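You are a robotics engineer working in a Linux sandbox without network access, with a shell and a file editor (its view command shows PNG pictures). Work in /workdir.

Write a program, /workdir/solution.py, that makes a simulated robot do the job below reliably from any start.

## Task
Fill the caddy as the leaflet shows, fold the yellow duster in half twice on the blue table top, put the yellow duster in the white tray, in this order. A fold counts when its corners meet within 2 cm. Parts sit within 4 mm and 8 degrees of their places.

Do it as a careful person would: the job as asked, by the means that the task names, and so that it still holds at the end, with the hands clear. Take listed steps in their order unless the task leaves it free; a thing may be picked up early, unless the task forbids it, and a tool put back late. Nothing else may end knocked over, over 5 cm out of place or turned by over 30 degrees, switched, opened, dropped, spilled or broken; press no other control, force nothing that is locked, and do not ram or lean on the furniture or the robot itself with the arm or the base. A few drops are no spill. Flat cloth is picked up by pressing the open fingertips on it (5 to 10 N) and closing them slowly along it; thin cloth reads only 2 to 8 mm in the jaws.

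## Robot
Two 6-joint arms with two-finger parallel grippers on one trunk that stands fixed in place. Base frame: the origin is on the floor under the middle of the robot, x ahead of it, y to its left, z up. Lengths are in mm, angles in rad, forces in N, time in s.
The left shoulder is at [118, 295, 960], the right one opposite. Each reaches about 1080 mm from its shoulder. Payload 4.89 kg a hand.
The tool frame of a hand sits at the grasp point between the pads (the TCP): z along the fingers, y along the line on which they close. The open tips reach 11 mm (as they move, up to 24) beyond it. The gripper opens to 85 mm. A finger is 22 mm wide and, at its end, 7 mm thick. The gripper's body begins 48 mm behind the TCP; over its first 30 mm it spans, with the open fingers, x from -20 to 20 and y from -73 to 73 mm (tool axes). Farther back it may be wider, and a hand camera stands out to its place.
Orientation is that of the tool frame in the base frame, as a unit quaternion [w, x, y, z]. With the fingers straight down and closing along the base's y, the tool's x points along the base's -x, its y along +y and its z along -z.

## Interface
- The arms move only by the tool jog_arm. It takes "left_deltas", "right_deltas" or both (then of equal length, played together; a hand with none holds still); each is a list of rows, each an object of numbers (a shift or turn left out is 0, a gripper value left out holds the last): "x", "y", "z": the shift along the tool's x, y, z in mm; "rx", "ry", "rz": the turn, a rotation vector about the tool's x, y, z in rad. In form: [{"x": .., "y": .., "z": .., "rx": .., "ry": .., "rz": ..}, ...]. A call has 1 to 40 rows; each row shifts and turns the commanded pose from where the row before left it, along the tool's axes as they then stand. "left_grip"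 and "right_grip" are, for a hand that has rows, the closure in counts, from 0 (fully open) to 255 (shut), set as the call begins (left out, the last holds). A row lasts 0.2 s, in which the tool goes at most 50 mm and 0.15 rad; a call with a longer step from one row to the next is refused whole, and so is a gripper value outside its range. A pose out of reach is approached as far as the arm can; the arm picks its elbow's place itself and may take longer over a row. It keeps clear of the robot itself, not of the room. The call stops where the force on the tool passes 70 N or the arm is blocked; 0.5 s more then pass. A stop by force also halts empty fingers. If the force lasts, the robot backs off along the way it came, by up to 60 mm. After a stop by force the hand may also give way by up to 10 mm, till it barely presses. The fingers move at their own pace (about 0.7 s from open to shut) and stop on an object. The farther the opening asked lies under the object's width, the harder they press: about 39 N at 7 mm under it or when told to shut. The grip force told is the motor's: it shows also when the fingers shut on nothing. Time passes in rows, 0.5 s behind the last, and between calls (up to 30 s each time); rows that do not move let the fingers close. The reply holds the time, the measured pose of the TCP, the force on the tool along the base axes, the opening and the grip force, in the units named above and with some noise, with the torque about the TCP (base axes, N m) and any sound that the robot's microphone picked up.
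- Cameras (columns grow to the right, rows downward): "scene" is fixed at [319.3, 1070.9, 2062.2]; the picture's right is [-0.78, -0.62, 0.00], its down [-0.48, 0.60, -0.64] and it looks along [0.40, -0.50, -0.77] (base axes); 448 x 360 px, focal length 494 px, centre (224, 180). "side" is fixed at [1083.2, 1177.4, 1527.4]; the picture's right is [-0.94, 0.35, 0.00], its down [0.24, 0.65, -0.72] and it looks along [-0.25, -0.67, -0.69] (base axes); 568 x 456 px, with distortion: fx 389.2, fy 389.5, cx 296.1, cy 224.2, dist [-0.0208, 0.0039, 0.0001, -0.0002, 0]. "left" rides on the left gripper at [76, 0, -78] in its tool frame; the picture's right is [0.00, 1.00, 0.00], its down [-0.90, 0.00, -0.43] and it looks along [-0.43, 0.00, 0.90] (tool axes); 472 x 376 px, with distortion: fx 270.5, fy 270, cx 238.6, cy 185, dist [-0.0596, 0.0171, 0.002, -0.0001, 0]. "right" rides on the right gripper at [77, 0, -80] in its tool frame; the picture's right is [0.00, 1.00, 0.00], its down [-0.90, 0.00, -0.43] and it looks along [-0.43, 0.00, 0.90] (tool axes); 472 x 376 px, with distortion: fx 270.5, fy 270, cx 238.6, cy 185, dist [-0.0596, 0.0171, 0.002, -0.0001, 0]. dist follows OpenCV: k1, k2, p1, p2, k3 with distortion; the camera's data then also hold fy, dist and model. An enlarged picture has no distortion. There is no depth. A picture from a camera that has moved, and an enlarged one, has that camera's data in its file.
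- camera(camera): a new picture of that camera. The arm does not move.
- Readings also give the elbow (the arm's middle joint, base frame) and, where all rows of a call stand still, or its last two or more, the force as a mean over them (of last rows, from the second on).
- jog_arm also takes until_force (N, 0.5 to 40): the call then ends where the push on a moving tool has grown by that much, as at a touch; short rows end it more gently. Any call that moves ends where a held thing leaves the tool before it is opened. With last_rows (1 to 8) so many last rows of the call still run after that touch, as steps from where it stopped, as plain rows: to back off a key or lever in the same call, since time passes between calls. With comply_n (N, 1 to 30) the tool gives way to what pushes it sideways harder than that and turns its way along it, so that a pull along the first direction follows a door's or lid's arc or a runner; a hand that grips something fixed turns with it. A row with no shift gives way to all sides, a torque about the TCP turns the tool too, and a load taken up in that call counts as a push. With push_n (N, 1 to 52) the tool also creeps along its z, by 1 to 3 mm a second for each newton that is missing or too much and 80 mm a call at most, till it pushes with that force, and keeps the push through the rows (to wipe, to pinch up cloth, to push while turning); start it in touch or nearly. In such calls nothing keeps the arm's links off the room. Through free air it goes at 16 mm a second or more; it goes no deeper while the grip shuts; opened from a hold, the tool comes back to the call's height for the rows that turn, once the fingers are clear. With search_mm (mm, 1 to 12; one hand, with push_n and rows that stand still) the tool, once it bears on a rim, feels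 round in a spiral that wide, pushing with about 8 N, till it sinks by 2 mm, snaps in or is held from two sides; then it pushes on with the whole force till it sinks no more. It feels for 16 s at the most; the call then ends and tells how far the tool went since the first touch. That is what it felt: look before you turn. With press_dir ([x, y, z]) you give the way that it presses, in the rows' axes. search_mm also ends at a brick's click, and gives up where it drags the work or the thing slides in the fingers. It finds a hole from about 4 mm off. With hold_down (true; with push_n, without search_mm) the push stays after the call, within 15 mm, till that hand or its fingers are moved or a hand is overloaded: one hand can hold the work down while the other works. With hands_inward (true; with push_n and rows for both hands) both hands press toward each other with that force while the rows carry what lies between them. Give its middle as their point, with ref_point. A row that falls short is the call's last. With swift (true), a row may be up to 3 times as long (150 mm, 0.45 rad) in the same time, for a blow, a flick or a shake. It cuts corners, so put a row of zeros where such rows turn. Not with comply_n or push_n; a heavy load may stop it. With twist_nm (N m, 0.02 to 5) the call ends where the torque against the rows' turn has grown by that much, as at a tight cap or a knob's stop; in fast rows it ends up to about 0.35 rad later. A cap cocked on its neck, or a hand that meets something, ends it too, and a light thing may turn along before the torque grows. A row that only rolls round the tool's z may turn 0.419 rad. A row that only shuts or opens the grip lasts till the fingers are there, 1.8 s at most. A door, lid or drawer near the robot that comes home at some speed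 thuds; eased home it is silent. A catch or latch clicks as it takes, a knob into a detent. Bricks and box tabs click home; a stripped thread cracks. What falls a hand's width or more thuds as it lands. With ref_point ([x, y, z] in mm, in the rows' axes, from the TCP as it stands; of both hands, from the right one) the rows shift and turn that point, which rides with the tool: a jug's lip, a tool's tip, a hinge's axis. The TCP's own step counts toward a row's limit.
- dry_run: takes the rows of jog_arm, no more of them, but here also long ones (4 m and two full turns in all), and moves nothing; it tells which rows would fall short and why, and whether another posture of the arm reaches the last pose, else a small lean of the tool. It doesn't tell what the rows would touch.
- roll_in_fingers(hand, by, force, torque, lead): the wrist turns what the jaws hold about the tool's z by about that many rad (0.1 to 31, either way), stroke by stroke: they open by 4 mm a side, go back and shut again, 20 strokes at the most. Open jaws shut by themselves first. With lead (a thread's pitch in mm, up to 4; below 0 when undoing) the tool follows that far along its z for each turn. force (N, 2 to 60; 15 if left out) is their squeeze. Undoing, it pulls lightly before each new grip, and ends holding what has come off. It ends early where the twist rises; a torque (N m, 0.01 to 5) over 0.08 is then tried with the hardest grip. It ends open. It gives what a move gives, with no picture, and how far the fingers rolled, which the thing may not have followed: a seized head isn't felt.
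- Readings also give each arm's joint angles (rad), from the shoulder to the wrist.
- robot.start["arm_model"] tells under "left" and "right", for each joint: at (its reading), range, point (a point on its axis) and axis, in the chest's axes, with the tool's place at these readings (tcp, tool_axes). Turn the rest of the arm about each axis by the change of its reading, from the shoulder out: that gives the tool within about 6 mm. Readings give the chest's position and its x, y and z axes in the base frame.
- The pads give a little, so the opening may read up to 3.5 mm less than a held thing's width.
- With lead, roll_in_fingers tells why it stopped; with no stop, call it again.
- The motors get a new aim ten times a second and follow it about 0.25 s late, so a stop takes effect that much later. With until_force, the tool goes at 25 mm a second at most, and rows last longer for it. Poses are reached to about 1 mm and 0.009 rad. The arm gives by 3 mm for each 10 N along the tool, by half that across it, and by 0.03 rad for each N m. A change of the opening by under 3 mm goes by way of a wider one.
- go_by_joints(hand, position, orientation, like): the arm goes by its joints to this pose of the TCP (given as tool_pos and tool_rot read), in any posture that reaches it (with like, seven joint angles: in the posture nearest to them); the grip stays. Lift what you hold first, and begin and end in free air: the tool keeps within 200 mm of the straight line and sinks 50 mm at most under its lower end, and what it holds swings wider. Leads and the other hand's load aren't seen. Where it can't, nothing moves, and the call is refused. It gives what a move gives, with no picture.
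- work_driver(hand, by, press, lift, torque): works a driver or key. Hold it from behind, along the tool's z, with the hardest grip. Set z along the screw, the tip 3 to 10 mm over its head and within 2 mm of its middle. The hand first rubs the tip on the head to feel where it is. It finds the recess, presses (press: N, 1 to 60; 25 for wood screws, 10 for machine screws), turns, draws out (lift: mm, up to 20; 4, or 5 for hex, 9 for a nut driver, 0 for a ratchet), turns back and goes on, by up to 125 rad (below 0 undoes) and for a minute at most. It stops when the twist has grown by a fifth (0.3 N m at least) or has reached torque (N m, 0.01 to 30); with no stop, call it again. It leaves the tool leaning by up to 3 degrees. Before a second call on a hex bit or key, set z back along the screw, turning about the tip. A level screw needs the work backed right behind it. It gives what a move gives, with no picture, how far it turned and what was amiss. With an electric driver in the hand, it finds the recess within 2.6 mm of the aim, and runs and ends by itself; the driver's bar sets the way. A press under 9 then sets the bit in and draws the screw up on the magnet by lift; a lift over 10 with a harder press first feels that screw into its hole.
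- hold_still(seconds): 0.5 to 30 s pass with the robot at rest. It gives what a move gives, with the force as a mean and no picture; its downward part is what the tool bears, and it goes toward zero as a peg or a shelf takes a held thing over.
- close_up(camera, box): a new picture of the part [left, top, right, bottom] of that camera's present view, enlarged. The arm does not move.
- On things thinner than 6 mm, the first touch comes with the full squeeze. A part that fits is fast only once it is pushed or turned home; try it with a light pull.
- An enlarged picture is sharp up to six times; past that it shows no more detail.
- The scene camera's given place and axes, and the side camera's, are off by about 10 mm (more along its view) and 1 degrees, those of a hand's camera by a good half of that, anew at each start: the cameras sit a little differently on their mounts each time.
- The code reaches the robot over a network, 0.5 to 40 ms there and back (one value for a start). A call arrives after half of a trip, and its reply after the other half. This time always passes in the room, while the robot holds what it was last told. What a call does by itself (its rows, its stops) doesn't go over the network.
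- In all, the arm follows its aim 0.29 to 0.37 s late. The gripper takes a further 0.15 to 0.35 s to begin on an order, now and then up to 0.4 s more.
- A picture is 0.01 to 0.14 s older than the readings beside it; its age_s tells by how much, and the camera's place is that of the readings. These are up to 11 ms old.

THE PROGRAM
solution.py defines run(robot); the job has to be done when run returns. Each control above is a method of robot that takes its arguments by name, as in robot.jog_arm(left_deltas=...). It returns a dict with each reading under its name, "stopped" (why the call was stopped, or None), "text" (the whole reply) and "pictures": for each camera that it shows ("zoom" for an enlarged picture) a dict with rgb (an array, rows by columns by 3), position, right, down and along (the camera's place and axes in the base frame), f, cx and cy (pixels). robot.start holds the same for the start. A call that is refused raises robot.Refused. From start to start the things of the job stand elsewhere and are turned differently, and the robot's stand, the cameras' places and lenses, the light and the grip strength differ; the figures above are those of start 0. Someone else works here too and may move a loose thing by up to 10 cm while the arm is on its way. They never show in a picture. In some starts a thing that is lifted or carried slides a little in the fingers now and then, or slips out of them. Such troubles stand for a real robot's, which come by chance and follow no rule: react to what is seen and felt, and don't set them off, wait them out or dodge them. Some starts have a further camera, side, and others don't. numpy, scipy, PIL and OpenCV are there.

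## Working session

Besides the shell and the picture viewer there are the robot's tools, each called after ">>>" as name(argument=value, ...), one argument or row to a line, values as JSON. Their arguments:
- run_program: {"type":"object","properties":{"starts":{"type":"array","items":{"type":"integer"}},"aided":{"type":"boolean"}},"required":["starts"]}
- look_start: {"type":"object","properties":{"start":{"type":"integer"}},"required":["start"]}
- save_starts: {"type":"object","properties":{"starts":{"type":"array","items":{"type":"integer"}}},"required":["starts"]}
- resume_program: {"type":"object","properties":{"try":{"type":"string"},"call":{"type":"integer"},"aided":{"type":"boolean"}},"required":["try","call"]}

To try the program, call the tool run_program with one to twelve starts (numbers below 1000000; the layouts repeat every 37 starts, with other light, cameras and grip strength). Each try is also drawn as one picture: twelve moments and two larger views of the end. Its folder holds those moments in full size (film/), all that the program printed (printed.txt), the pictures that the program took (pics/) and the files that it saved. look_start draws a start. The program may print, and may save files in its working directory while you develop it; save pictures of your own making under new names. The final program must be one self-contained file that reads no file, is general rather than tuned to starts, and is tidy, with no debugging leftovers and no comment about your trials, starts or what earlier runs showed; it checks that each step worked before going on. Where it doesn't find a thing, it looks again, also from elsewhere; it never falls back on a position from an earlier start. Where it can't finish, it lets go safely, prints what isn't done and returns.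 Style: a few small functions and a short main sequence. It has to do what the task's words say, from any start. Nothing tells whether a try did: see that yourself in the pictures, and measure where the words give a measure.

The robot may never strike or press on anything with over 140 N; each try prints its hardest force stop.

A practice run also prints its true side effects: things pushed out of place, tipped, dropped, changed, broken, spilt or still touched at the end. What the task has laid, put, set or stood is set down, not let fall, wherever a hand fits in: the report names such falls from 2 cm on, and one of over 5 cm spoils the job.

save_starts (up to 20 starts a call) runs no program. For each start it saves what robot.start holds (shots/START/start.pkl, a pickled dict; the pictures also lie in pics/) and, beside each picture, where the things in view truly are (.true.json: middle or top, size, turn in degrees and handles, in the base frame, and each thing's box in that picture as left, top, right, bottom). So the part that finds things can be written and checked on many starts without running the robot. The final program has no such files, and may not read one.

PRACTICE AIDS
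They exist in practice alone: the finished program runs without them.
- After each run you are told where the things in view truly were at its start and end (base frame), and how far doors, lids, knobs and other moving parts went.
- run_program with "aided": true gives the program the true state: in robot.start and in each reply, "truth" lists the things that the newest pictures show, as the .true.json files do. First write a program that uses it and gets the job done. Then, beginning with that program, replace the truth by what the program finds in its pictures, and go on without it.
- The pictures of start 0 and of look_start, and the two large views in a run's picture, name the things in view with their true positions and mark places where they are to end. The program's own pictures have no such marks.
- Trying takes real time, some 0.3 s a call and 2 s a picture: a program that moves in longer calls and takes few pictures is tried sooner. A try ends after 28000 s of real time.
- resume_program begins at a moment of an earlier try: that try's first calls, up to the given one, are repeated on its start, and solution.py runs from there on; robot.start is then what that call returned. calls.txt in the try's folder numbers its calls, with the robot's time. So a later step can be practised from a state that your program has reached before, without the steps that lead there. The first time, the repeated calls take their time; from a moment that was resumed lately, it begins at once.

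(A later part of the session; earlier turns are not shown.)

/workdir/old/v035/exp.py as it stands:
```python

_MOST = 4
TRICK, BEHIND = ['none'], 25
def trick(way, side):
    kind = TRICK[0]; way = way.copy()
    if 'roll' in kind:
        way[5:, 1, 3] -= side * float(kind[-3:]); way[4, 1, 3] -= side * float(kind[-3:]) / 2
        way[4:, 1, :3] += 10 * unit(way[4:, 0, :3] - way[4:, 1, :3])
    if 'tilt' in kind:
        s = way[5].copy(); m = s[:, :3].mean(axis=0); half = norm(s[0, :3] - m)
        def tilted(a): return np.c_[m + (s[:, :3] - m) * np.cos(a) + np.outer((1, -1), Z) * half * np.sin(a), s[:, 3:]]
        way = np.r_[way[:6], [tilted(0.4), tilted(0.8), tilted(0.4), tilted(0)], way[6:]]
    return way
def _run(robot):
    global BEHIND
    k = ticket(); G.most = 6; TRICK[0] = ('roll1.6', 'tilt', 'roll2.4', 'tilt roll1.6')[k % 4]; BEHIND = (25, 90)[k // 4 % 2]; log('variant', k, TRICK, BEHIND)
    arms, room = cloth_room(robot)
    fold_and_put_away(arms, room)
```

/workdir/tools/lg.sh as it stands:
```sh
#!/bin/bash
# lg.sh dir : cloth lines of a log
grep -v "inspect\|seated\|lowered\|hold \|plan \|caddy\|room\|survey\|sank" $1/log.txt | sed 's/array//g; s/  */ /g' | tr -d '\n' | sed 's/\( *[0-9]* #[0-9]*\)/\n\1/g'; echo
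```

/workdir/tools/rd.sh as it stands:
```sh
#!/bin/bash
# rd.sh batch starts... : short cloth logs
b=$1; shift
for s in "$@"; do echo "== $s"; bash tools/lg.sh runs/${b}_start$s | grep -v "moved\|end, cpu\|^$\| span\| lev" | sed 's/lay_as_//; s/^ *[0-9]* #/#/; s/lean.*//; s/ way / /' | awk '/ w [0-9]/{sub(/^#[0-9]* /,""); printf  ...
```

```bash
cd /workdir; sed -i 's/cut -c1-135/cut -c1-150/' tools/rd.sh; bash tools/rd.sh 041 15 7 34 17 6 28 | grep -v -e pat_corners -e "^#[0-9]* room" -e "slide [lr]" -e "dry run"
```

```text
== 15
#52 variant 1 which 0 36 stroke True (70, 70)
#59 SEE 0.24 [167. 215.] rag 52 [-115,-31,1 -70,-98,23 -239,-60,1 -226,33,1]
#60 triangle lr [-222,-6 -73,-88] [17,109 -265,-173]  w 3.2/35 1.8/34
#80 SEE 0.46 [298. 305.] rag 189 [-255,138,1 -237,-162,26 -144,120,5 34,104,12]
#81 fetch l [-239,-156] [33,125]  w 3.2/34
#98 SEE 0.34 [148. 401.] rag 101 [6,19,1 37,117,24 -79,18,1 -267,-115,2]
#99 triangle lr [18,153 -251,-118] [17,109 -265,-173]  w 2.2/34 2.5/34
#119 SEE 0.49 [307. 309.] rag 195 TRI [-252,111,1 39,38,16 -272,33,1 -291,-188,11]
#120 sheet lr [25,45 -222,105] [55,98 55,-162]  w 4.1/34 1.7/34
#142 SEE 0.85 [298. 332.] rag 19 [64,-185,13 32,107,19 -262,57,4 -261,-194,1] [325 294 299 251]
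#143 sheet lr [-243,-176 49,-173] [55,109 55,-173]  w 1.9/34 2.0/34
#165 SEE 0.99 [331. 333.] rag 22 [41,-184,22 -248,-192,25 -293,122,1 19,126,18] [311 289 318 312]
#166 sheet lr [-280,99 -263,-185] [55,109 55,-173]  w 2.3/34 1.8/34
#186 SEE 1.01 [335. 336.] rag 5 F0 [-253,-226,1 76,-201,1 45,128,15 -274,103,1] [330 330 331 320]
#213 SEE 1.02 [334. 337.] rag 4 F0 [-253,-227,1 76,-203,1 54,129,10 -276,105,2] [333 330 333 331]
#214 fold lr [41,-38 -244,-58] [-235,114 -235,-178]  w 3.1/12 3.3/34
#223 hanging [-362,-192,53 -346,134,54 -377,145,83 -356,-179,54] GAPS 14 43 tips [-365,114,191 -365,-176,189] 3.1 2.8
#226 laid [-322,-195,-52 -322,133,-53 -330,143,-39 -318,-186,-56] GAPS 10 18 tips [-235,114,12 -236,-179,12] 3.1 2.8
#230 released [-320,-192,-53 -321,137,-53 -329,146,-40 -316,-183,-57] GAPS 10 17 tips [-206,116,94 -203,-190,94] 22.0 21.9
#246 SEE 0.46 [155. 341.] rag 12 [-285,-192,5 -290,132,6 -279,138,17 -288,-185,4] GAPS 7 16
#273 SEE 0.47 [154. 341.] rag 9 [-280,-194,4 -288,137,5 -278,142,16 -284,-188,6] GAPS 7 15
#274 fold lr [-157,-22 -261,-22] [-235,22 -235,-86]  w 4.4/34 10.0/32
#284 hanging [-341,-71,41 -361,-105,52 -378,-100,54 -356,-93,55] SPREAD 48 tips [-364,22,193 -366,-85,193] 4.1 4.1
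#287 laid [-318,-80,-56 -338,-109,-42 -347,-108,-41 -328,-100,-43] SPREAD 43 tips [-235,21,16 -236,-86,19] 4.1 3.7
#291 released [-221,-35,-730 -234,-73,-738 -375,-99,-739 -267,-68,-737] GAPS 33 40 tips [-206,24,99 -203,-96,100] 22.2 21.4
#313 !! the duster was not found
#329 !! the duster was not found
#345 !! the duster was not found
#361 !! the duster was not found
== 7
#45 variant 0 which 0 36 stroke False (70, 70)
#52 SEE 0.24 [167. 216.] rag 52 [-115,-28,0 -70,-95,22 -239,-57,0 -226,36,0]
#53 triangle lr [-221,-6 -71,-87] [17,105 -265,-177]  w 3.2/32 2.3/33
#73 SEE 0.46 [302. 308.] rag 199 TRI [-258,131,0 -245,-172,22 -135,126,4 29,108,24]
#74 sheet lr [-256,99 -240,-164] [55,94 55,-166]  w 2.2/32 2.2/33
#95 SEE 0.75 [274. 343.] rag 45 [25,101,11 61,-134,18 -266,-74,0 -245,138,8] [273 238 333 213]
#96 sheet lr [-250,-123 -4,-147] [55,105 55,-177]  w 2.6/32 2.0/33
#117 SEE 0.72 [281. 324.] rag 37 [-217,-162,0 17,-214,0 -24,115,3 -226,113,2] [275 239 332 202]
#118 sheet lr [-214,89 -210,-163] [55,105 55,-177]  w 2.3/32 2.1/32
#138 SEE 0.99 [331. 336.] rag 8 F0 [31,-211,18 -292,-216,0 -293,120,0 28,106,14] [317 324 336 322]
#165 SEE 1.00 [334. 335.] rag 6 F0 [35,-214,11 -292,-217,0 -293,120,0 37,111,11] [325 327 337 330]
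#166 fold lr [11,-51 -270,-49] [-145,108 -145,-180]  w 2.9/32 2.8/5
#176 hanging [-319,128,68 -357,-195,48 -360,-200,49 -380,118,62] GAPS 5 62 tips [-366,109,190 -365,-177,189] 2.9 2.8
#179 laid [-274,137,0 -282,-198,0 -282,-201,2 -271,132,10] GAPS 3 11 tips [-144,109,13 -144,-179,11] 2.9 2.8
#183 released [-274,142,0 -279,-194,0 -279,-197,2 -272,136,11] GAPS 3 12 tips [-134,115,110 -162,-201,112] 21.9 21.8
#190 SEE 0.49 [163. 337.] rag 6 [-274,142,0 -279,-194,0 -279,-197,2 -272,136,11] GAPS 3 12
#217 SEE 0.50 [164. 337.] rag 3 F1 [-274,141,0 -277,-195,0 -278,-198,2 -273,135,11] GAPS 3 12
#218 fold lr [-253,-29 -138,-29] [-145,23 -145,-95]  w 4.3/8 3.1/32
#227 hanging [-363,10,37 -371,15,38 -369,39,54 -346,32,57] SPREAD 35 tips [-364,23,192 -365,-95,194] 4.3 3.1
#230 laid [-296,20,0 -297,23,1 -284,42,0 -280,37,0] SPREAD 25 tips [-145,24,16 -144,-93,19] 4.3 3.1
#234 released [-296,20,0 -298,23,1 -284,42,0 -280,37,0] SPREAD 25 tips [-133,43,109 -136,-119,114] 22.1 22.0
#241 SEE 0.26 [171. 179.] rag 16 [-296,20,0 -298,23,1 -284,42,0 -280,37,0] SPREAD 25
#268 SEE 0.26 [170. 179.] rag 15 [-296,19,0 -297,22,1 -284,36,3 -280,35,0] SPREAD 22
#271 tray [-112,-400,22] corners in it [[-407, -210], [-410, -211], [-425, -199], [-424, -195]]
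#288 SEE 0.25 [170. 179.] rag 29 [-339,-119,-27 -342,-119,-27 -348,-100,-25 -324,-95,-38] SPREAD 31
#290 slope 0.40
#293 round it [-339,-119,-27 -342,-119,-27 -348,-100,-25 -324,-95,-38] SPREAD 31 tips [-332,-107,6] 84.5
#295 clamped [-318,-112,2 -321,-112,3 -354,-96,12 -316,-95,-28] SPREAD 55 tips [-321,-104,3] 4.5
#297 hanging [-221,-88,236 -221,-88,241 -229,-64,271 -311,-67,-26] GAPS 5 39 tips [-222,-79,238] 3.9
#298 put_in_tray l [-222,-79] [-53,-348] 
#301 laid [-47,-355,21 -47,-353,25 -64,-321,41 -304,-424,18] GAPS 4 39 tips [-52,-349,19] 3.9
#311 SEE 0.35 [167. 307.] rag 97 [-35,-339,23 -29,-336,24 -36,-307,10 -304,-424,18] GAPS 6 33
#314 tray [-109,-400,22] corners in it [[-66, 71], [-70, 76], [-98, 67], [36, -193]]
== 34
#52 variant 4 which 0 48 stroke False (70, 70)
#59 SEE 0.24 [167. 216.] rag 50 [-114,-29,2 -69,-96,24 -238,-57,2 -225,35,2]
#60 triangle lr [-225,-17 -72,-88] [17,109 -265,-173]  w 3.8/25 2.5/24
#80 SEE 0.45 [238. 377.] rag 133 [-244,144,2 -237,-164,19 -120,130,5 39,69,17]
#81 fetch l [-235,-157] [33,125]  w 2.4/24
#98 SEE 0.45 [187. 398.] rag 91 [-79,12,2 49,140,17 -121,26,3 -192,-173,2]
#99 triangle lr [31,97 -185,-164] [17,109 -265,-173]  w 3.5/25 2.5/24
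#119 SEE 0.56 [312. 327.] rag 200 TRI [-259,148,2 41,115,2 -193,98,2 -256,-166,2]
#120 sheet lr [26,104 -230,142] [55,98 55,-162]  w 3.4/24 2.7/5
#142 SEE 0.84 [300. 331.] rag 23 [53,-158,4 18,129,39 -217,160,2 -201,-149,17] [254 291 240 310]
#143 sheet lr [-205,138 -213,-144] [55,109 55,-173]  w 2.7/24 2.2/24
#163 SEE 1.01 [334. 337.] rag 11 F0 [-263,-205,2 -252,117,21 69,125,11 69,-192,2] [331 323 321 317]
#190 SEE 1.02 [335. 338.] rag 7 F0 [-262,-206,2 -256,122,13 72,126,6 70,-199,2] [332 328 328 325]
#191 fold lr [-97,103 -99,-183] [-145,114 -145,-178]  w 2.7/10 2.8/3
#201 hanging [-351,-196,49 -358,126,48 -341,138,50 -349,-190,50] GAPS 6 20 tips [-365,115,188 -364,-177,188] 2.7 2.8
#204 laid [-278,-197,16 -277,125,16 -283,138,2 -277,-193,14] GAPS 4 20 tips [-145,116,12 -143,-178,12] 2.7 2.8
#208 released [-276,-196,16 -278,127,17 -284,139,2 -275,-191,14] GAPS 5 20 tips [-135,119,110 -161,-200,110] 21.5 22.0
#215 SEE 0.51 [167. 336.] rag 4 F1 [-276,-196,16 -278,127,17 -284,139,2 -275,-191,14] GAPS 5 20
#242 SEE 0.51 [166. 336.] rag 2 F1 [-275,-199,8 -280,128,13 -284,138,2 -277,-198,7] GAPS 2 15
#243 fold lr [-141,-28 -258,-32] [-145,28 -145,-92]  w 4.4/24 10.1/20
#254 hanging [-347,-108,53 -376,-111,59 -361,-106,37 -352,-116,52] SPREAD 29 tips [-365,28,191 -366,-91,192] 4.4 4.2
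#257 laid [-277,-116,2 -277,-108,20 -293,-107,9 -279,-117,4] SPREAD 19 tips [-144,29,18 -145,-93,16] 3.9 4.1
#261 released [-277,-116,2 -277,-108,20 -293,-107,9 -279,-117,4] SPREAD 19 tips [-134,50,111 -155,-124,113] 22.0 22.3
#268 SEE 0.26 [173. 173.] rag 11 F2 [-277,-116,2 -277,-108,20 -293,-107,9 -279,-117,4] SPREAD 19
#295 SEE 0.27 [171. 176.] rag 10 [-273,-117,2 -269,-112,20 -288,-109,10 -276,-119,4] SPREAD 21
#298 tray [-81,-438,22] corners in it [[-147, 344], [-142, 348], [-161, 354], [-150, 342]]
#315 SEE 0.25 [173. 174.] rag 21 [-340,-113,-21 -345,-110,8 -353,-98,-16 -342,-112,-20] SPREAD 29
#317 slope 0.40
#320 round it [-340,-113,-21 -345,-110,8 -353,-98,-16 -342,-112,-20] SPREAD 29 tips [-333,-110,8] 85.3
#322 clamped [-327,-106,6 -345,-110,17 -357,-99,15 -328,-107,7] SPREAD 32 tips [-321,-106,5] 4.9
#324 hanging [-225,-73,242 -223,-70,261 -232,-58,270 -225,-73,245] SPREAD 32 tips [-224,-73,236] 4.0
#325 put_in_tray l [-224,-73] [-128,-501] 
#328 laid [-135,-500,26 -146,-491,39 -161,-485,38 -136,-499,28] SPREAD 32 tips [-131,-501,21] 4.0
#338 SEE 0.26 [172. 177.] rag 14 [-156,-533,6 -150,-510,30 -172,-512,15 -160,-527,6] SPREAD 33
#341 tray [-77,-436,22] corners in it [[85, -91], [63, -82], [62, -104], [79, -94]]
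== 17
#52 variant 4 which 0 48 stroke False (70, 70)
#59 SEE 0.24 [167. 216.] rag 54 [-114,-29,1 -70,-96,23 -239,-57,1 -226,35,1]
#60 triangle rl [-113,-82 -220,22] [17,-173 -265,109]  w 6.4/31 2.5/38
#80 SEE 0.47 [233. 430.] rag 146 TRI [-237,-191,1 63,-159,7 -259,-167,3 -262,129,1]
#81 sheet rl [-223,-188 -255,109] [-70,-184 -70,119]  w 1.5/38 3.0/37
#110 SEE 0.71 [307. 315.] rag 19 [23,-168,25 -287,-109,1 -224,30,1 3,138,4] [308 316 153 251]
#111 sheet rl [8,-152 -262,-108] [-70,-173 -70,109]  w 1.1/37 1.9/38
#140 SEE 0.95 [326. 329.] rag 13 [28,-183,6 17,130,15 -306,126,1 -295,-201,2] [324 313 323 328]
#141 sheet rl [-4,116 -281,110] [-70,-173 -70,109]  w 2.1/37 2.3/37
#171 SEE 1.00 [331. 336.] rag 14 [-262,-235,6 33,-195,1 27,129,1 -299,87,3] [325 298 325 329]
#198 SEE 1.01 [333. 335.] rag 11 F0 [-262,-237,4 40,-198,1 30,129,1 -299,91,4] [330 304 328 331]
#199 fold rl [22,-39 -259,-71] [-235,-177 -235,113]  w 3.1/11 3.1/38
#208 hanging [-376,131,54 -349,-181,53 -346,-202,51 -371,127,55] GAPS 6 20 tips [-366,-177,189 -365,111,189] 3.1 3.1
#211 laid [-330,132,-49 -328,-186,-53 -315,-200,-58 -322,128,-50] GAPS 8 19 tips [-236,-177,12 -235,112,14] 3.1 3.1
#215 released [-325,130,-76 -312,-186,-78 -314,-200,-68 -315,126,-66] GAPS 14 17 tips [-222,-185,109 -250,114,120] 22.3 22.2
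#231 SEE 0.51 [173. 337.] rag 8 F1 [-306,130,5 -310,-190,5 -297,-200,1 -295,127,1] GAPS 11 16
#258 SEE 0.51 [169. 337.] rag 8 F1 [-303,138,3 -303,-195,2 -287,-198,1 -290,135,1] GAPS 14 16
#259 fold rl [-162,-29 -282,-30] [-235,-93 -235,29]  w 3.1/38 3.5/37
#269 hanging [-357,53,58 -363,39,59 -371,19,39 -362,33,58] SPREAD 41 tips [-365,-93,193 -365,29,192] 3.1 3.2
#272 laid [-315,63,-39 -329,36,-48 -336,17,-64 -321,41,-39] SPREAD 57 tips [-235,-93,17 -234,30,15] 3.1 3.2
#276 released [-359,98,-737 -270,84,-729 -258,61,-739 -328,68,-736] GAPS 28 43 tips [-215,-114,107 -253,38,119] 22.4 22.5
#298 !! the duster was not found
#314 !! the duster was not found
#330 !! the duster was not found
#346 !! the duster was not found
== 6
#45 variant 1 which 0 36 stroke True (70, 70)
#52 SEE 0.24 [167. 215.] rag 52 [-116,-30,1 -71,-96,23 -240,-58,1 -226,34,1]
#53 triangle rl [-101,-82 -219,23] [17,-177 -265,105]  w 2.2/10 2.5/24
#73 SEE 0.46 [225. 441.] rag 158 TRI [-256,-195,2 44,-184,25 -264,-181,3 -258,124,1]
#74 sheet rl [-240,-192 -268,93] [-130,-188 -130,116] 
#80 stop: stopped in row 3 (right hand): the held thing left the tool; the commanded pose is now the measured one
#80 !! a move stopped in row 3 (right hand): the held thing left the tool; the commanded pose is now the measured one
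#98 !! the duster was not found
#116 !! the duster was not found
#134 !! the duster was not found
== 28
#52 variant 2 which 1 36 stroke False (39, 70)
#59 SEE 0.24 [167. 216.] rag 52 [-114,-30,1 -70,-96,23 -239,-58,1 -225,35,1]
#60 triangle rl [-72,-88 -236,-96] [17,-173 -265,109]  w 2.3/39 1.7/38
#80 SEE 0.64 [280. 333.] rag 46 [-282,-229,6 -19,-134,24 -263,72,5 -317,-8,-115] [254 280 320 154]
#81 sheet rl [-251,-256 -332,-25] [-70,-173 -70,109] 
#91 !! the fingers took [0.0, 0.2] mm of the duster
#101 SEE 0.62 [279. 331.] rag 45 [-293,-232,4 -34,-144,24 -274,69,5 -314,-9,-128] [260 274 322 160]
#102 sheet rl [-268,-257 -325,-17] [-70,-173 -70,109] 
#112 !! the fingers took [0.0, 0.0] mm of the duster
#122 SEE 0.59 [286. 332.] rag 129 [-311,-232,1 -48,-146,24 -290,67,6 -312,-16,-142] [259 277 323 171]
#123 sheet rl [-282,-260 -425,-12] [-70,-173 -70,109] 
#133 !! the fingers took [0.0, 0.0] mm of the duster
#143 SEE 0.57 [280. 333.] rag 131 [-327,-239,-2 -63,-161,24 -293,66,6 -312,-9,-149]
#144 sheet rl [-296,-260 -427,-5] [-70,-173 -70,109] 
#154 !! the fingers took [0.9, 0.1] mm of the duster
```

```bash
cd /workdir; ls; wc -l src/*.py exp.py lab0.py dev.py
```

```text
__pycache__
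dev.py
exp.py
keep
lab.py
lab0.py
lab2.py
mk.sh
old
pics
runs
shots
solution.py
src
start0
tools
view
    99 src/10_geom.py
   177 src/20_arm.py
   113 src/30_view.py
   158 src/40_shapes.py
   156 src/50_room.py
   100 src/60_parts.py
   141 src/70_plan.py
   142 src/75_look.py
   159 src/80_caddy.py
   170 src/85_hands.py
    59 src/87_lanes.py
    82 src/88_outline.py
   252 src/90_duster.py
    10 src/99_main.py
    84 src/base.py
    99 src/kin0.py
    40 exp.py
    68 lab0.py
    72 dev.py
  2181 total
```

```bash
cd /workdir; cat src/90_duster.py
```

```text
# ---------------------------------------------------------------- spreading, folding and putting away the duster

INSET, BITE, CORNER_OPENING = 23, 40, 42
HALF_DIAGONAL = 119
ANY_LAYERS, SEVERAL_LAYERS = (0.9, 15), (2.7, 15)
SHEET_ENDS = (325, 245, 230, 215, 200, 185, 170, 155, 140)


def corner_grip(room, duster, tip):
    """The step that pinches a ridge across this tip."""
    return grips(room, duster.tips[[tip]] - 11 * duster.outward[tip], duster.outward[tip])


def side_grip(room, duster, tip, side):
    """The step that pinches the edge on one side of this tip."""
    outward, aside = duster.outward[tip], side * np.cross(Z, duster.outward[tip])
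    return grips(room, duster.tips[[tip]] - BESIDE * unit(outward - aside) - 13 * unit(outward + aside), outward + aside)


def put_down(arms, room, sky):
    """After a mishap, lay what is still held on the table, with one hand."""
    holding = list(filter(holds_cloth, arms))[:1]
    let_loose([arm for arm in arms if arm not in holding], 40)
    for arm in holding:
        start = steps_at(carry(arm.pose, [finger_tip(0) * Z]) + 30 * Z, bearing(axis(arm.pose, 1)))
        lift_clear([arm])
        park(arms[arm is arms[0]])
        lanes = diagonal(room, arm.side), room.bay @ pose((90, -60 * arm.side, 0), arm.side * np.pi / 2 * Z)
        paths, _ = easiest(sky, [(9 * k, [arm], way) for k, lane in enumerate(lanes) for way in trailing(start, lane)])
        follow(paths, 1, speed=150)
        let_loose([arm], 40)


def fetch(arm, room, sky, duster):
    """Take the duster by its crispest tip, and lay it out along the bay's diagonal."""
    choices = [(5 * bluntness + cost, [arm], way) for k, bluntness in enumerate(duster.bluntness)
               for cost, way in enumerate(trailing(corner_grip(room, duster, k), diagonal(room, arm.side)))]
    paths, _ = easiest(sky, choices)
    pinch(paths, CORNER_OPENING, ANY_LAYERS)
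    follow(paths, 1, 3, speed=170)
    follow(paths, 3, speed=130)
    let_loose([arm], CORNER_OPENING)


def lay_as_triangle(arms, room, sky, duster):
    """Lift the duster by two crisp tips far apart, draw it out between them, and lay it down folded on that line. One
    hand takes hold beside its tip, so that the lower layer comes to stand out."""
    side, choices = arms[0].side, []
    for ends in map(list, permutations(range(len(duster.tips)), 2)):
        apart = norm(np.subtract(*duster.tips[ends]))
        if apart > 150:
            start = np.concatenate([side_grip(room, duster, tip, arm.side) if k == WHICH else corner_grip(room, duster, tip)
                                    for k, (arm, tip) in enumerate(zip(arms, ends))])
            way = laying(start, 400, diagonal(room, -side), side, FROM_THE_DIAGONAL)
            choices.append((20 * duster.bluntness[ends].sum() - apart / 8, arms, way))
    paths, _ = easiest(sky, choices)
    pinch(paths, CORNER_OPENING, ANY_LAYERS)
    follow(paths, 1, 3, speed=170)
    draw_out(paths, 3)
    follow(paths, 4, speed=130)
    let_loose(arms, CORNER_OPENING)


def leg_holds(room, duster):
    """Holds on a triangle. Along the leg to its sharper end one layer stands out: one hand takes the very edge of that
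    near the apex, the other takes an end of the fold."""
    legs = sorted(duster.legs(), key=lambda leg: leg[1])
    apex, along = legs[0][2], unit(legs[0][0] - legs[0][2])
    for (end, _, _), (cost, inset, slack, span) in zip(legs, ((0, 29, 21, DUSTER - 68), (10, 13, 0, DUSTER - 25))):
        inward = unit(duster.middle - end)
        start = grips(room, np.array([apex + inset * along, end + 16 * inward]), np.array([along, -inward]))
        yield cost, start, np.outer((slack, 0), along), span


def edge_holds(room, duster):
    """Holds on an open duster: each hand takes up one of its edges near a corner. A hem only opens where it hangs at
    the bottom, so the edge should be one of full length, and best the one that trailed last time."""
    for k in range(4):
        ends, along = duster.corners[[k - 1, k]], unit(duster.corners[k] - duster.corners[k - 1])
        inward = unit(np.cross(along, np.cross(duster.middle - ends[0], along)))
        start = grips(room, ends + np.outer((INSET, -INSET), along) + 13 * inward, inward)
        short = max(DUSTER - 6 - duster.sides[[k - 1, k - 3]].mean(), 0)
        yield 2 * short - 12 * inward @ axis(room.bay, 0), start, np.zeros((2, 3)), DUSTER - 2 * INSET


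def slide(arm, room, sky, start, goal):
    """Press on the duster at one pose on the table, and slide it to another."""
    turn = wrapped(bearing(axis(goal, 0)) - bearing(axis(start, 0)))
    first = grips(room, at(start)[None], axis(start, 1))
    path = easiest(sky, [(0, [arm], [first, first + np.r_[(at(goal) - at(start))[:2], 0, turn, 0]])])[0][arm]
    touch_down({arm: path}, FULLY_OPEN)
    arm.go(shifted(path[1], at(arm.pose) - at(path[0])), speed=60, push_n=4)
    let_loose([arm], FULLY_OPEN)


def slide_in(arms, room, sky, end, wanted, behind):
    """Where the hands could not draw the duster far enough into the bay, slide it the rest of the way."""
    if end < wanted - 1:
        park(arms[1])
        slide(arms[0], room, sky, *room.bay @ pose(np.outer((end - behind, wanted - behind), X)))


def lay_as_sheet(arms, room, sky, holds):
    """Lift the duster by two neighbouring corners, and draw it over the table's edge into the bay."""
    choices = []
    for cost, start, slack, span in holds:
        for order, end in product(([0, 1], [1, 0]), SHEET_ENDS):
            way = laying(start[order], span, room.bay, arms[0].side, as_a_sheet(end))
            way[1:3, :, :3] += slack[order]
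            choices.append((cost - min(end, 260) / 10, arms, way))
    paths, way = easiest(sky, choices)
    pinch(paths, CORNER_OPENING, ANY_LAYERS)
    follow(paths, 1, 3, speed=170)
    draw_out(paths, 3)
    follow(paths, 4, -2, speed=130)
    jog({arm: [np.zeros(6)] for arm in arms}, opening=18)
    follow(paths, -2, speed=70)
    lift_clear(arms)
    slide_in(arms, room, sky, local(room.bay, way[-3, 0, :3])[0], SHEET_ENDS[0], 70)


def pat_corners(arm, room, sky, duster):
    """Press down the corners that the fingers have left curled."""
    for corner in duster.corners[np.argsort(bearing(duster.corners - duster.middle))]:
        out = level(corner - duster.middle)
        ways = [[grips(room, (corner - inset * out)[None], heading(bearing(out) + turn)) + (0, 0, z, 0, 0)
                 for inset, z in ((20, 0), (48, 30), (22, 8))] for turn in np.arange(4) * np.pi / 4]
        with suppress(Trouble):
            path = easiest(sky, [(k, [arm], way) for k, way in enumerate(ways)])[0][arm]
            travel(arm, sky, path[1], opening=12, speed=240, low=True)
            arm.go(path[2], speed=80)
            arm.go(shifted(path[0], -12 * Z), speed=25, until_force=9)
            arm.go(shifted(arm.pose, 40 * Z))


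def spread_out(arms, room, sky, duster, shapes):
    """Get the duster one step nearer to lying flat; where it keeps coming out in the same shape, begin anew."""
    shape, patience = ("triangle", 2) if duster.legs() else ("open", 6) if duster.share > 0.55 else ("heap", 1)
    shapes.append(shape)
    if shapes[-patience - 1:].count(shape) > patience:
        shapes.clear()
        fetch(arms[0], room, sky, duster)
    elif shape == "heap":
        lay_as_triangle(arms, room, sky, duster)
    else:
        lay_as_sheet(arms, room, sky, (leg_holds if shape == "triangle" else edge_holds)(room, duster))


def longest_draw(arms, room, span):
    """How far both hands can draw a fold into the bay with their palms ahead of their fingers."""
    ends = np.arange(75, 166, 5)
    wrists = [carry(room.bay, grid(ends + 70, [arm.side * span / 2], [0])) - arm.shoulder for arm in arms]
    return ends[np.all(norm(np.array(wrists)[..., :2]) < 915, axis=0)].max(initial=ends[0])


def fold(arms, room, sky, duster, opens):
    """Lift the duster by the line on which it is to be folded, and draw it, hanging in half, onto the table. Takes and
    returns the way in which its loose edges lie from its middle."""
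    choices = []
    for corners, cuts in ((np.roll(duster.corners, k, axis=0), np.roll(duster.cuts, k)) for k in range(4)):
        a, b = corners[:2].mean(axis=0), corners[2:].mean(axis=0)
        across = (norm(corners[0] - corners[1]) + norm(corners[2] - corners[3])) / 2
        on_top = arms[0].side * np.cross(a - b, corners - b)[:, 2] > 0
        start = grips(room, np.array([a, b]) + np.outer((INSET, -INSET), unit(b - a)), np.cross(Z, b - a))
        span = norm(b - a) * 1.02 - 2 * INSET
        end = 75 if STROKE else longest_draw(arms, room, span)
        if across > 0.8 * DUSTER:
            way = laying(start, span, room.bay, arms[0].side, as_a_fold(end, 0 if STROKE else 0.6))
            choices.append((abs(across - DUSTER) / 5 + cuts[on_top].max() / 5, arms, way))
    paths, way = easiest(sky, choices)
    pinch(paths, OPEN[duster.share < 0.7], ANY_LAYERS if duster.share > 0.7 else SEVERAL_LAYERS, evenly=True)
    follow(paths, 1, 6, speed=130)
    where('hanging', paths)
    follow(paths, 6, 7, speed=130)
    follow(paths, 7, speed=80)
    where('laid', paths)
    if STROKE:
        jog({arm: [np.zeros(6)] for arm in arms}, opening=22)
        stroke = lambda arm, x, z: arm.rolled(at(arm.pose) + x * axis(room.bay, 0) + z * Z, unit(axis(arm.pose, 2) + x / 242 * axis(room.bay, 0)), arm.roll(arm.pose))
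        move({arm: [stroke(arm, 18, -1), stroke(arm, 40, 22)] for arm in arms}, speed=60)
        lift_clear(arms)
    else:
        let_loose(arms, 22, backward=True)
    where('released', paths)
    slide_in(arms, room, sky, local(room.bay, way[-1, 0, :3])[0], DUSTER / 2, 25)
    first, last = (level(way[k, 0, :3] - way[k, 1, :3]) for k in (0, -1))
    return (opens @ first) * last - axis(room.bay, 0)


def clamping(arm, room, square):
    """The poses that swing the open hand round the square's corner, where it stands out over the table's edge, and lift
    it till it hangs; None if it does not stand out so or the arm cannot."""
    middle, inward = local(room.bay, at(square)), axis(square, 0)
    ahead, aside, _ = inward @ room.bay[:3, :3]
    back = (middle[0] + 7 + 11 * abs(aside)) / max(ahead, 0.1)
    tip = np.r_[(at(square) - back * inward)[:2], at(room.bay)[2]]
    for slope, flip in product((0.4, 0.55, 0.7), (1, -1)) if ahead > 0.75 and abs(HALF_DIAGONAL - BITE - back) < 10 else ():
        along, z, pitch = np.array([(-20, 130, 1.3), (-20, 0, 1.2), (-15, -14, 0.85), (4, -14, slope), (0, 3, slope),
                                    (10, 50, 0.8), (60, 140, 1.2), (100, 240, np.pi / 2)]).T[..., None]
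        fingers = np.cos(pitch) * inward - np.sin(pitch) * Z
        path = frame(tip + along * inward + z * Z, flip * np.cross(Z, inward), fingers) @ pose(-finger_tip(0) * Z)
        if np.abs(arm.roll(path)).max() < 2 and all(can_move({arm: shifted(path, -spare * inward)}) for spare in (0, 20)):
            return path
    return None


def bring_to_the_edge(arm, room, sky, square):
    """Slide and turn the square till its corner stands out over the table's edge; returns the way that this points."""
    for y, turn in grid([-45, 0], [0.26, 0, 0.5]):
        x = (HALF_DIAGONAL - BITE) * np.cos(turn) - 7 - 11 * np.sin(turn)
        stand = room.bay @ pose((x, y * arm.side, 0), turn * arm.side * Z)
        if clamping(arm, room, stand) is not None:
            slide(arm, room, sky, square, stand)
            return -axis(stand, 0)
    raise Trouble("the hand cannot get to the table's edge")


def find_tray(arm, room, sky):
    view = look(arm, room.table, at(room.tray), (-60, 0, 450), sky=sky)
    room.tray = locate([view], "white", TRAY_HALF, Chart(room.tray, (260, 260), 4))


def put_in_tray(arm, room, sky, clamp):
    """Take the folded duster by its four corners, and draw it into the tray along a diagonal; returns the way it went."""
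    arm.go(*clamp[:2], opening=FULLY_OPEN)
    arm.go(*clamp[2:5], speed=50)
    where('round it', [arm])
    arm.grip(0)
    where('clamped', [arm])
    if not holds_cloth(arm):
        let_loose([arm], FULLY_OPEN, backward=True)
        raise Trouble("the fingers missed the folded duster")
    arm.go(*clamp[5:], speed=100)
    where('hanging', [arm])
    start, choices = steps_at(carry(arm.pose, [finger_tip(0) * Z]), bearing(axis(arm.pose, 1))), []
    for lane, face in product(room.tray @ pose((4 - TRAY_HEIGHT) * Z, np.outer(np.arange(1, 8, 2) * np.pi / 4, Z)), (1, -1)):
        turn = wrapped(bearing(face * axis(lane, 0)) - start[0, 3])
        way = [steps_at(carry(lane, [(x, 0, z)]), start[0, 3] + turn, face * tilt) for x, z, tilt in INTO_THE_TRAY]
        run_up = carry(lane, grid(np.linspace(-290, -170, 5), [-50, 0, 50], [0]))
        choices.append((0.3 * abs(turn) + 20 * np.mean(sky.top(run_up, 10) > sky.base + 30), [arm], [start, *way]))
    paths, way = easiest(sky, choices)
    follow(paths, 1, 2, speed=150)
    follow(paths, 2, speed=90)
    where('laid', paths)
    let_loose(paths, 22, backward=True)
    return level(way[-1, 0, :3] - way[-2, 0, :3])


def in_the_tray(room, duster):
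    return outside(local(room.tray, duster.outline), TRAY_HALF).max() < -3
```

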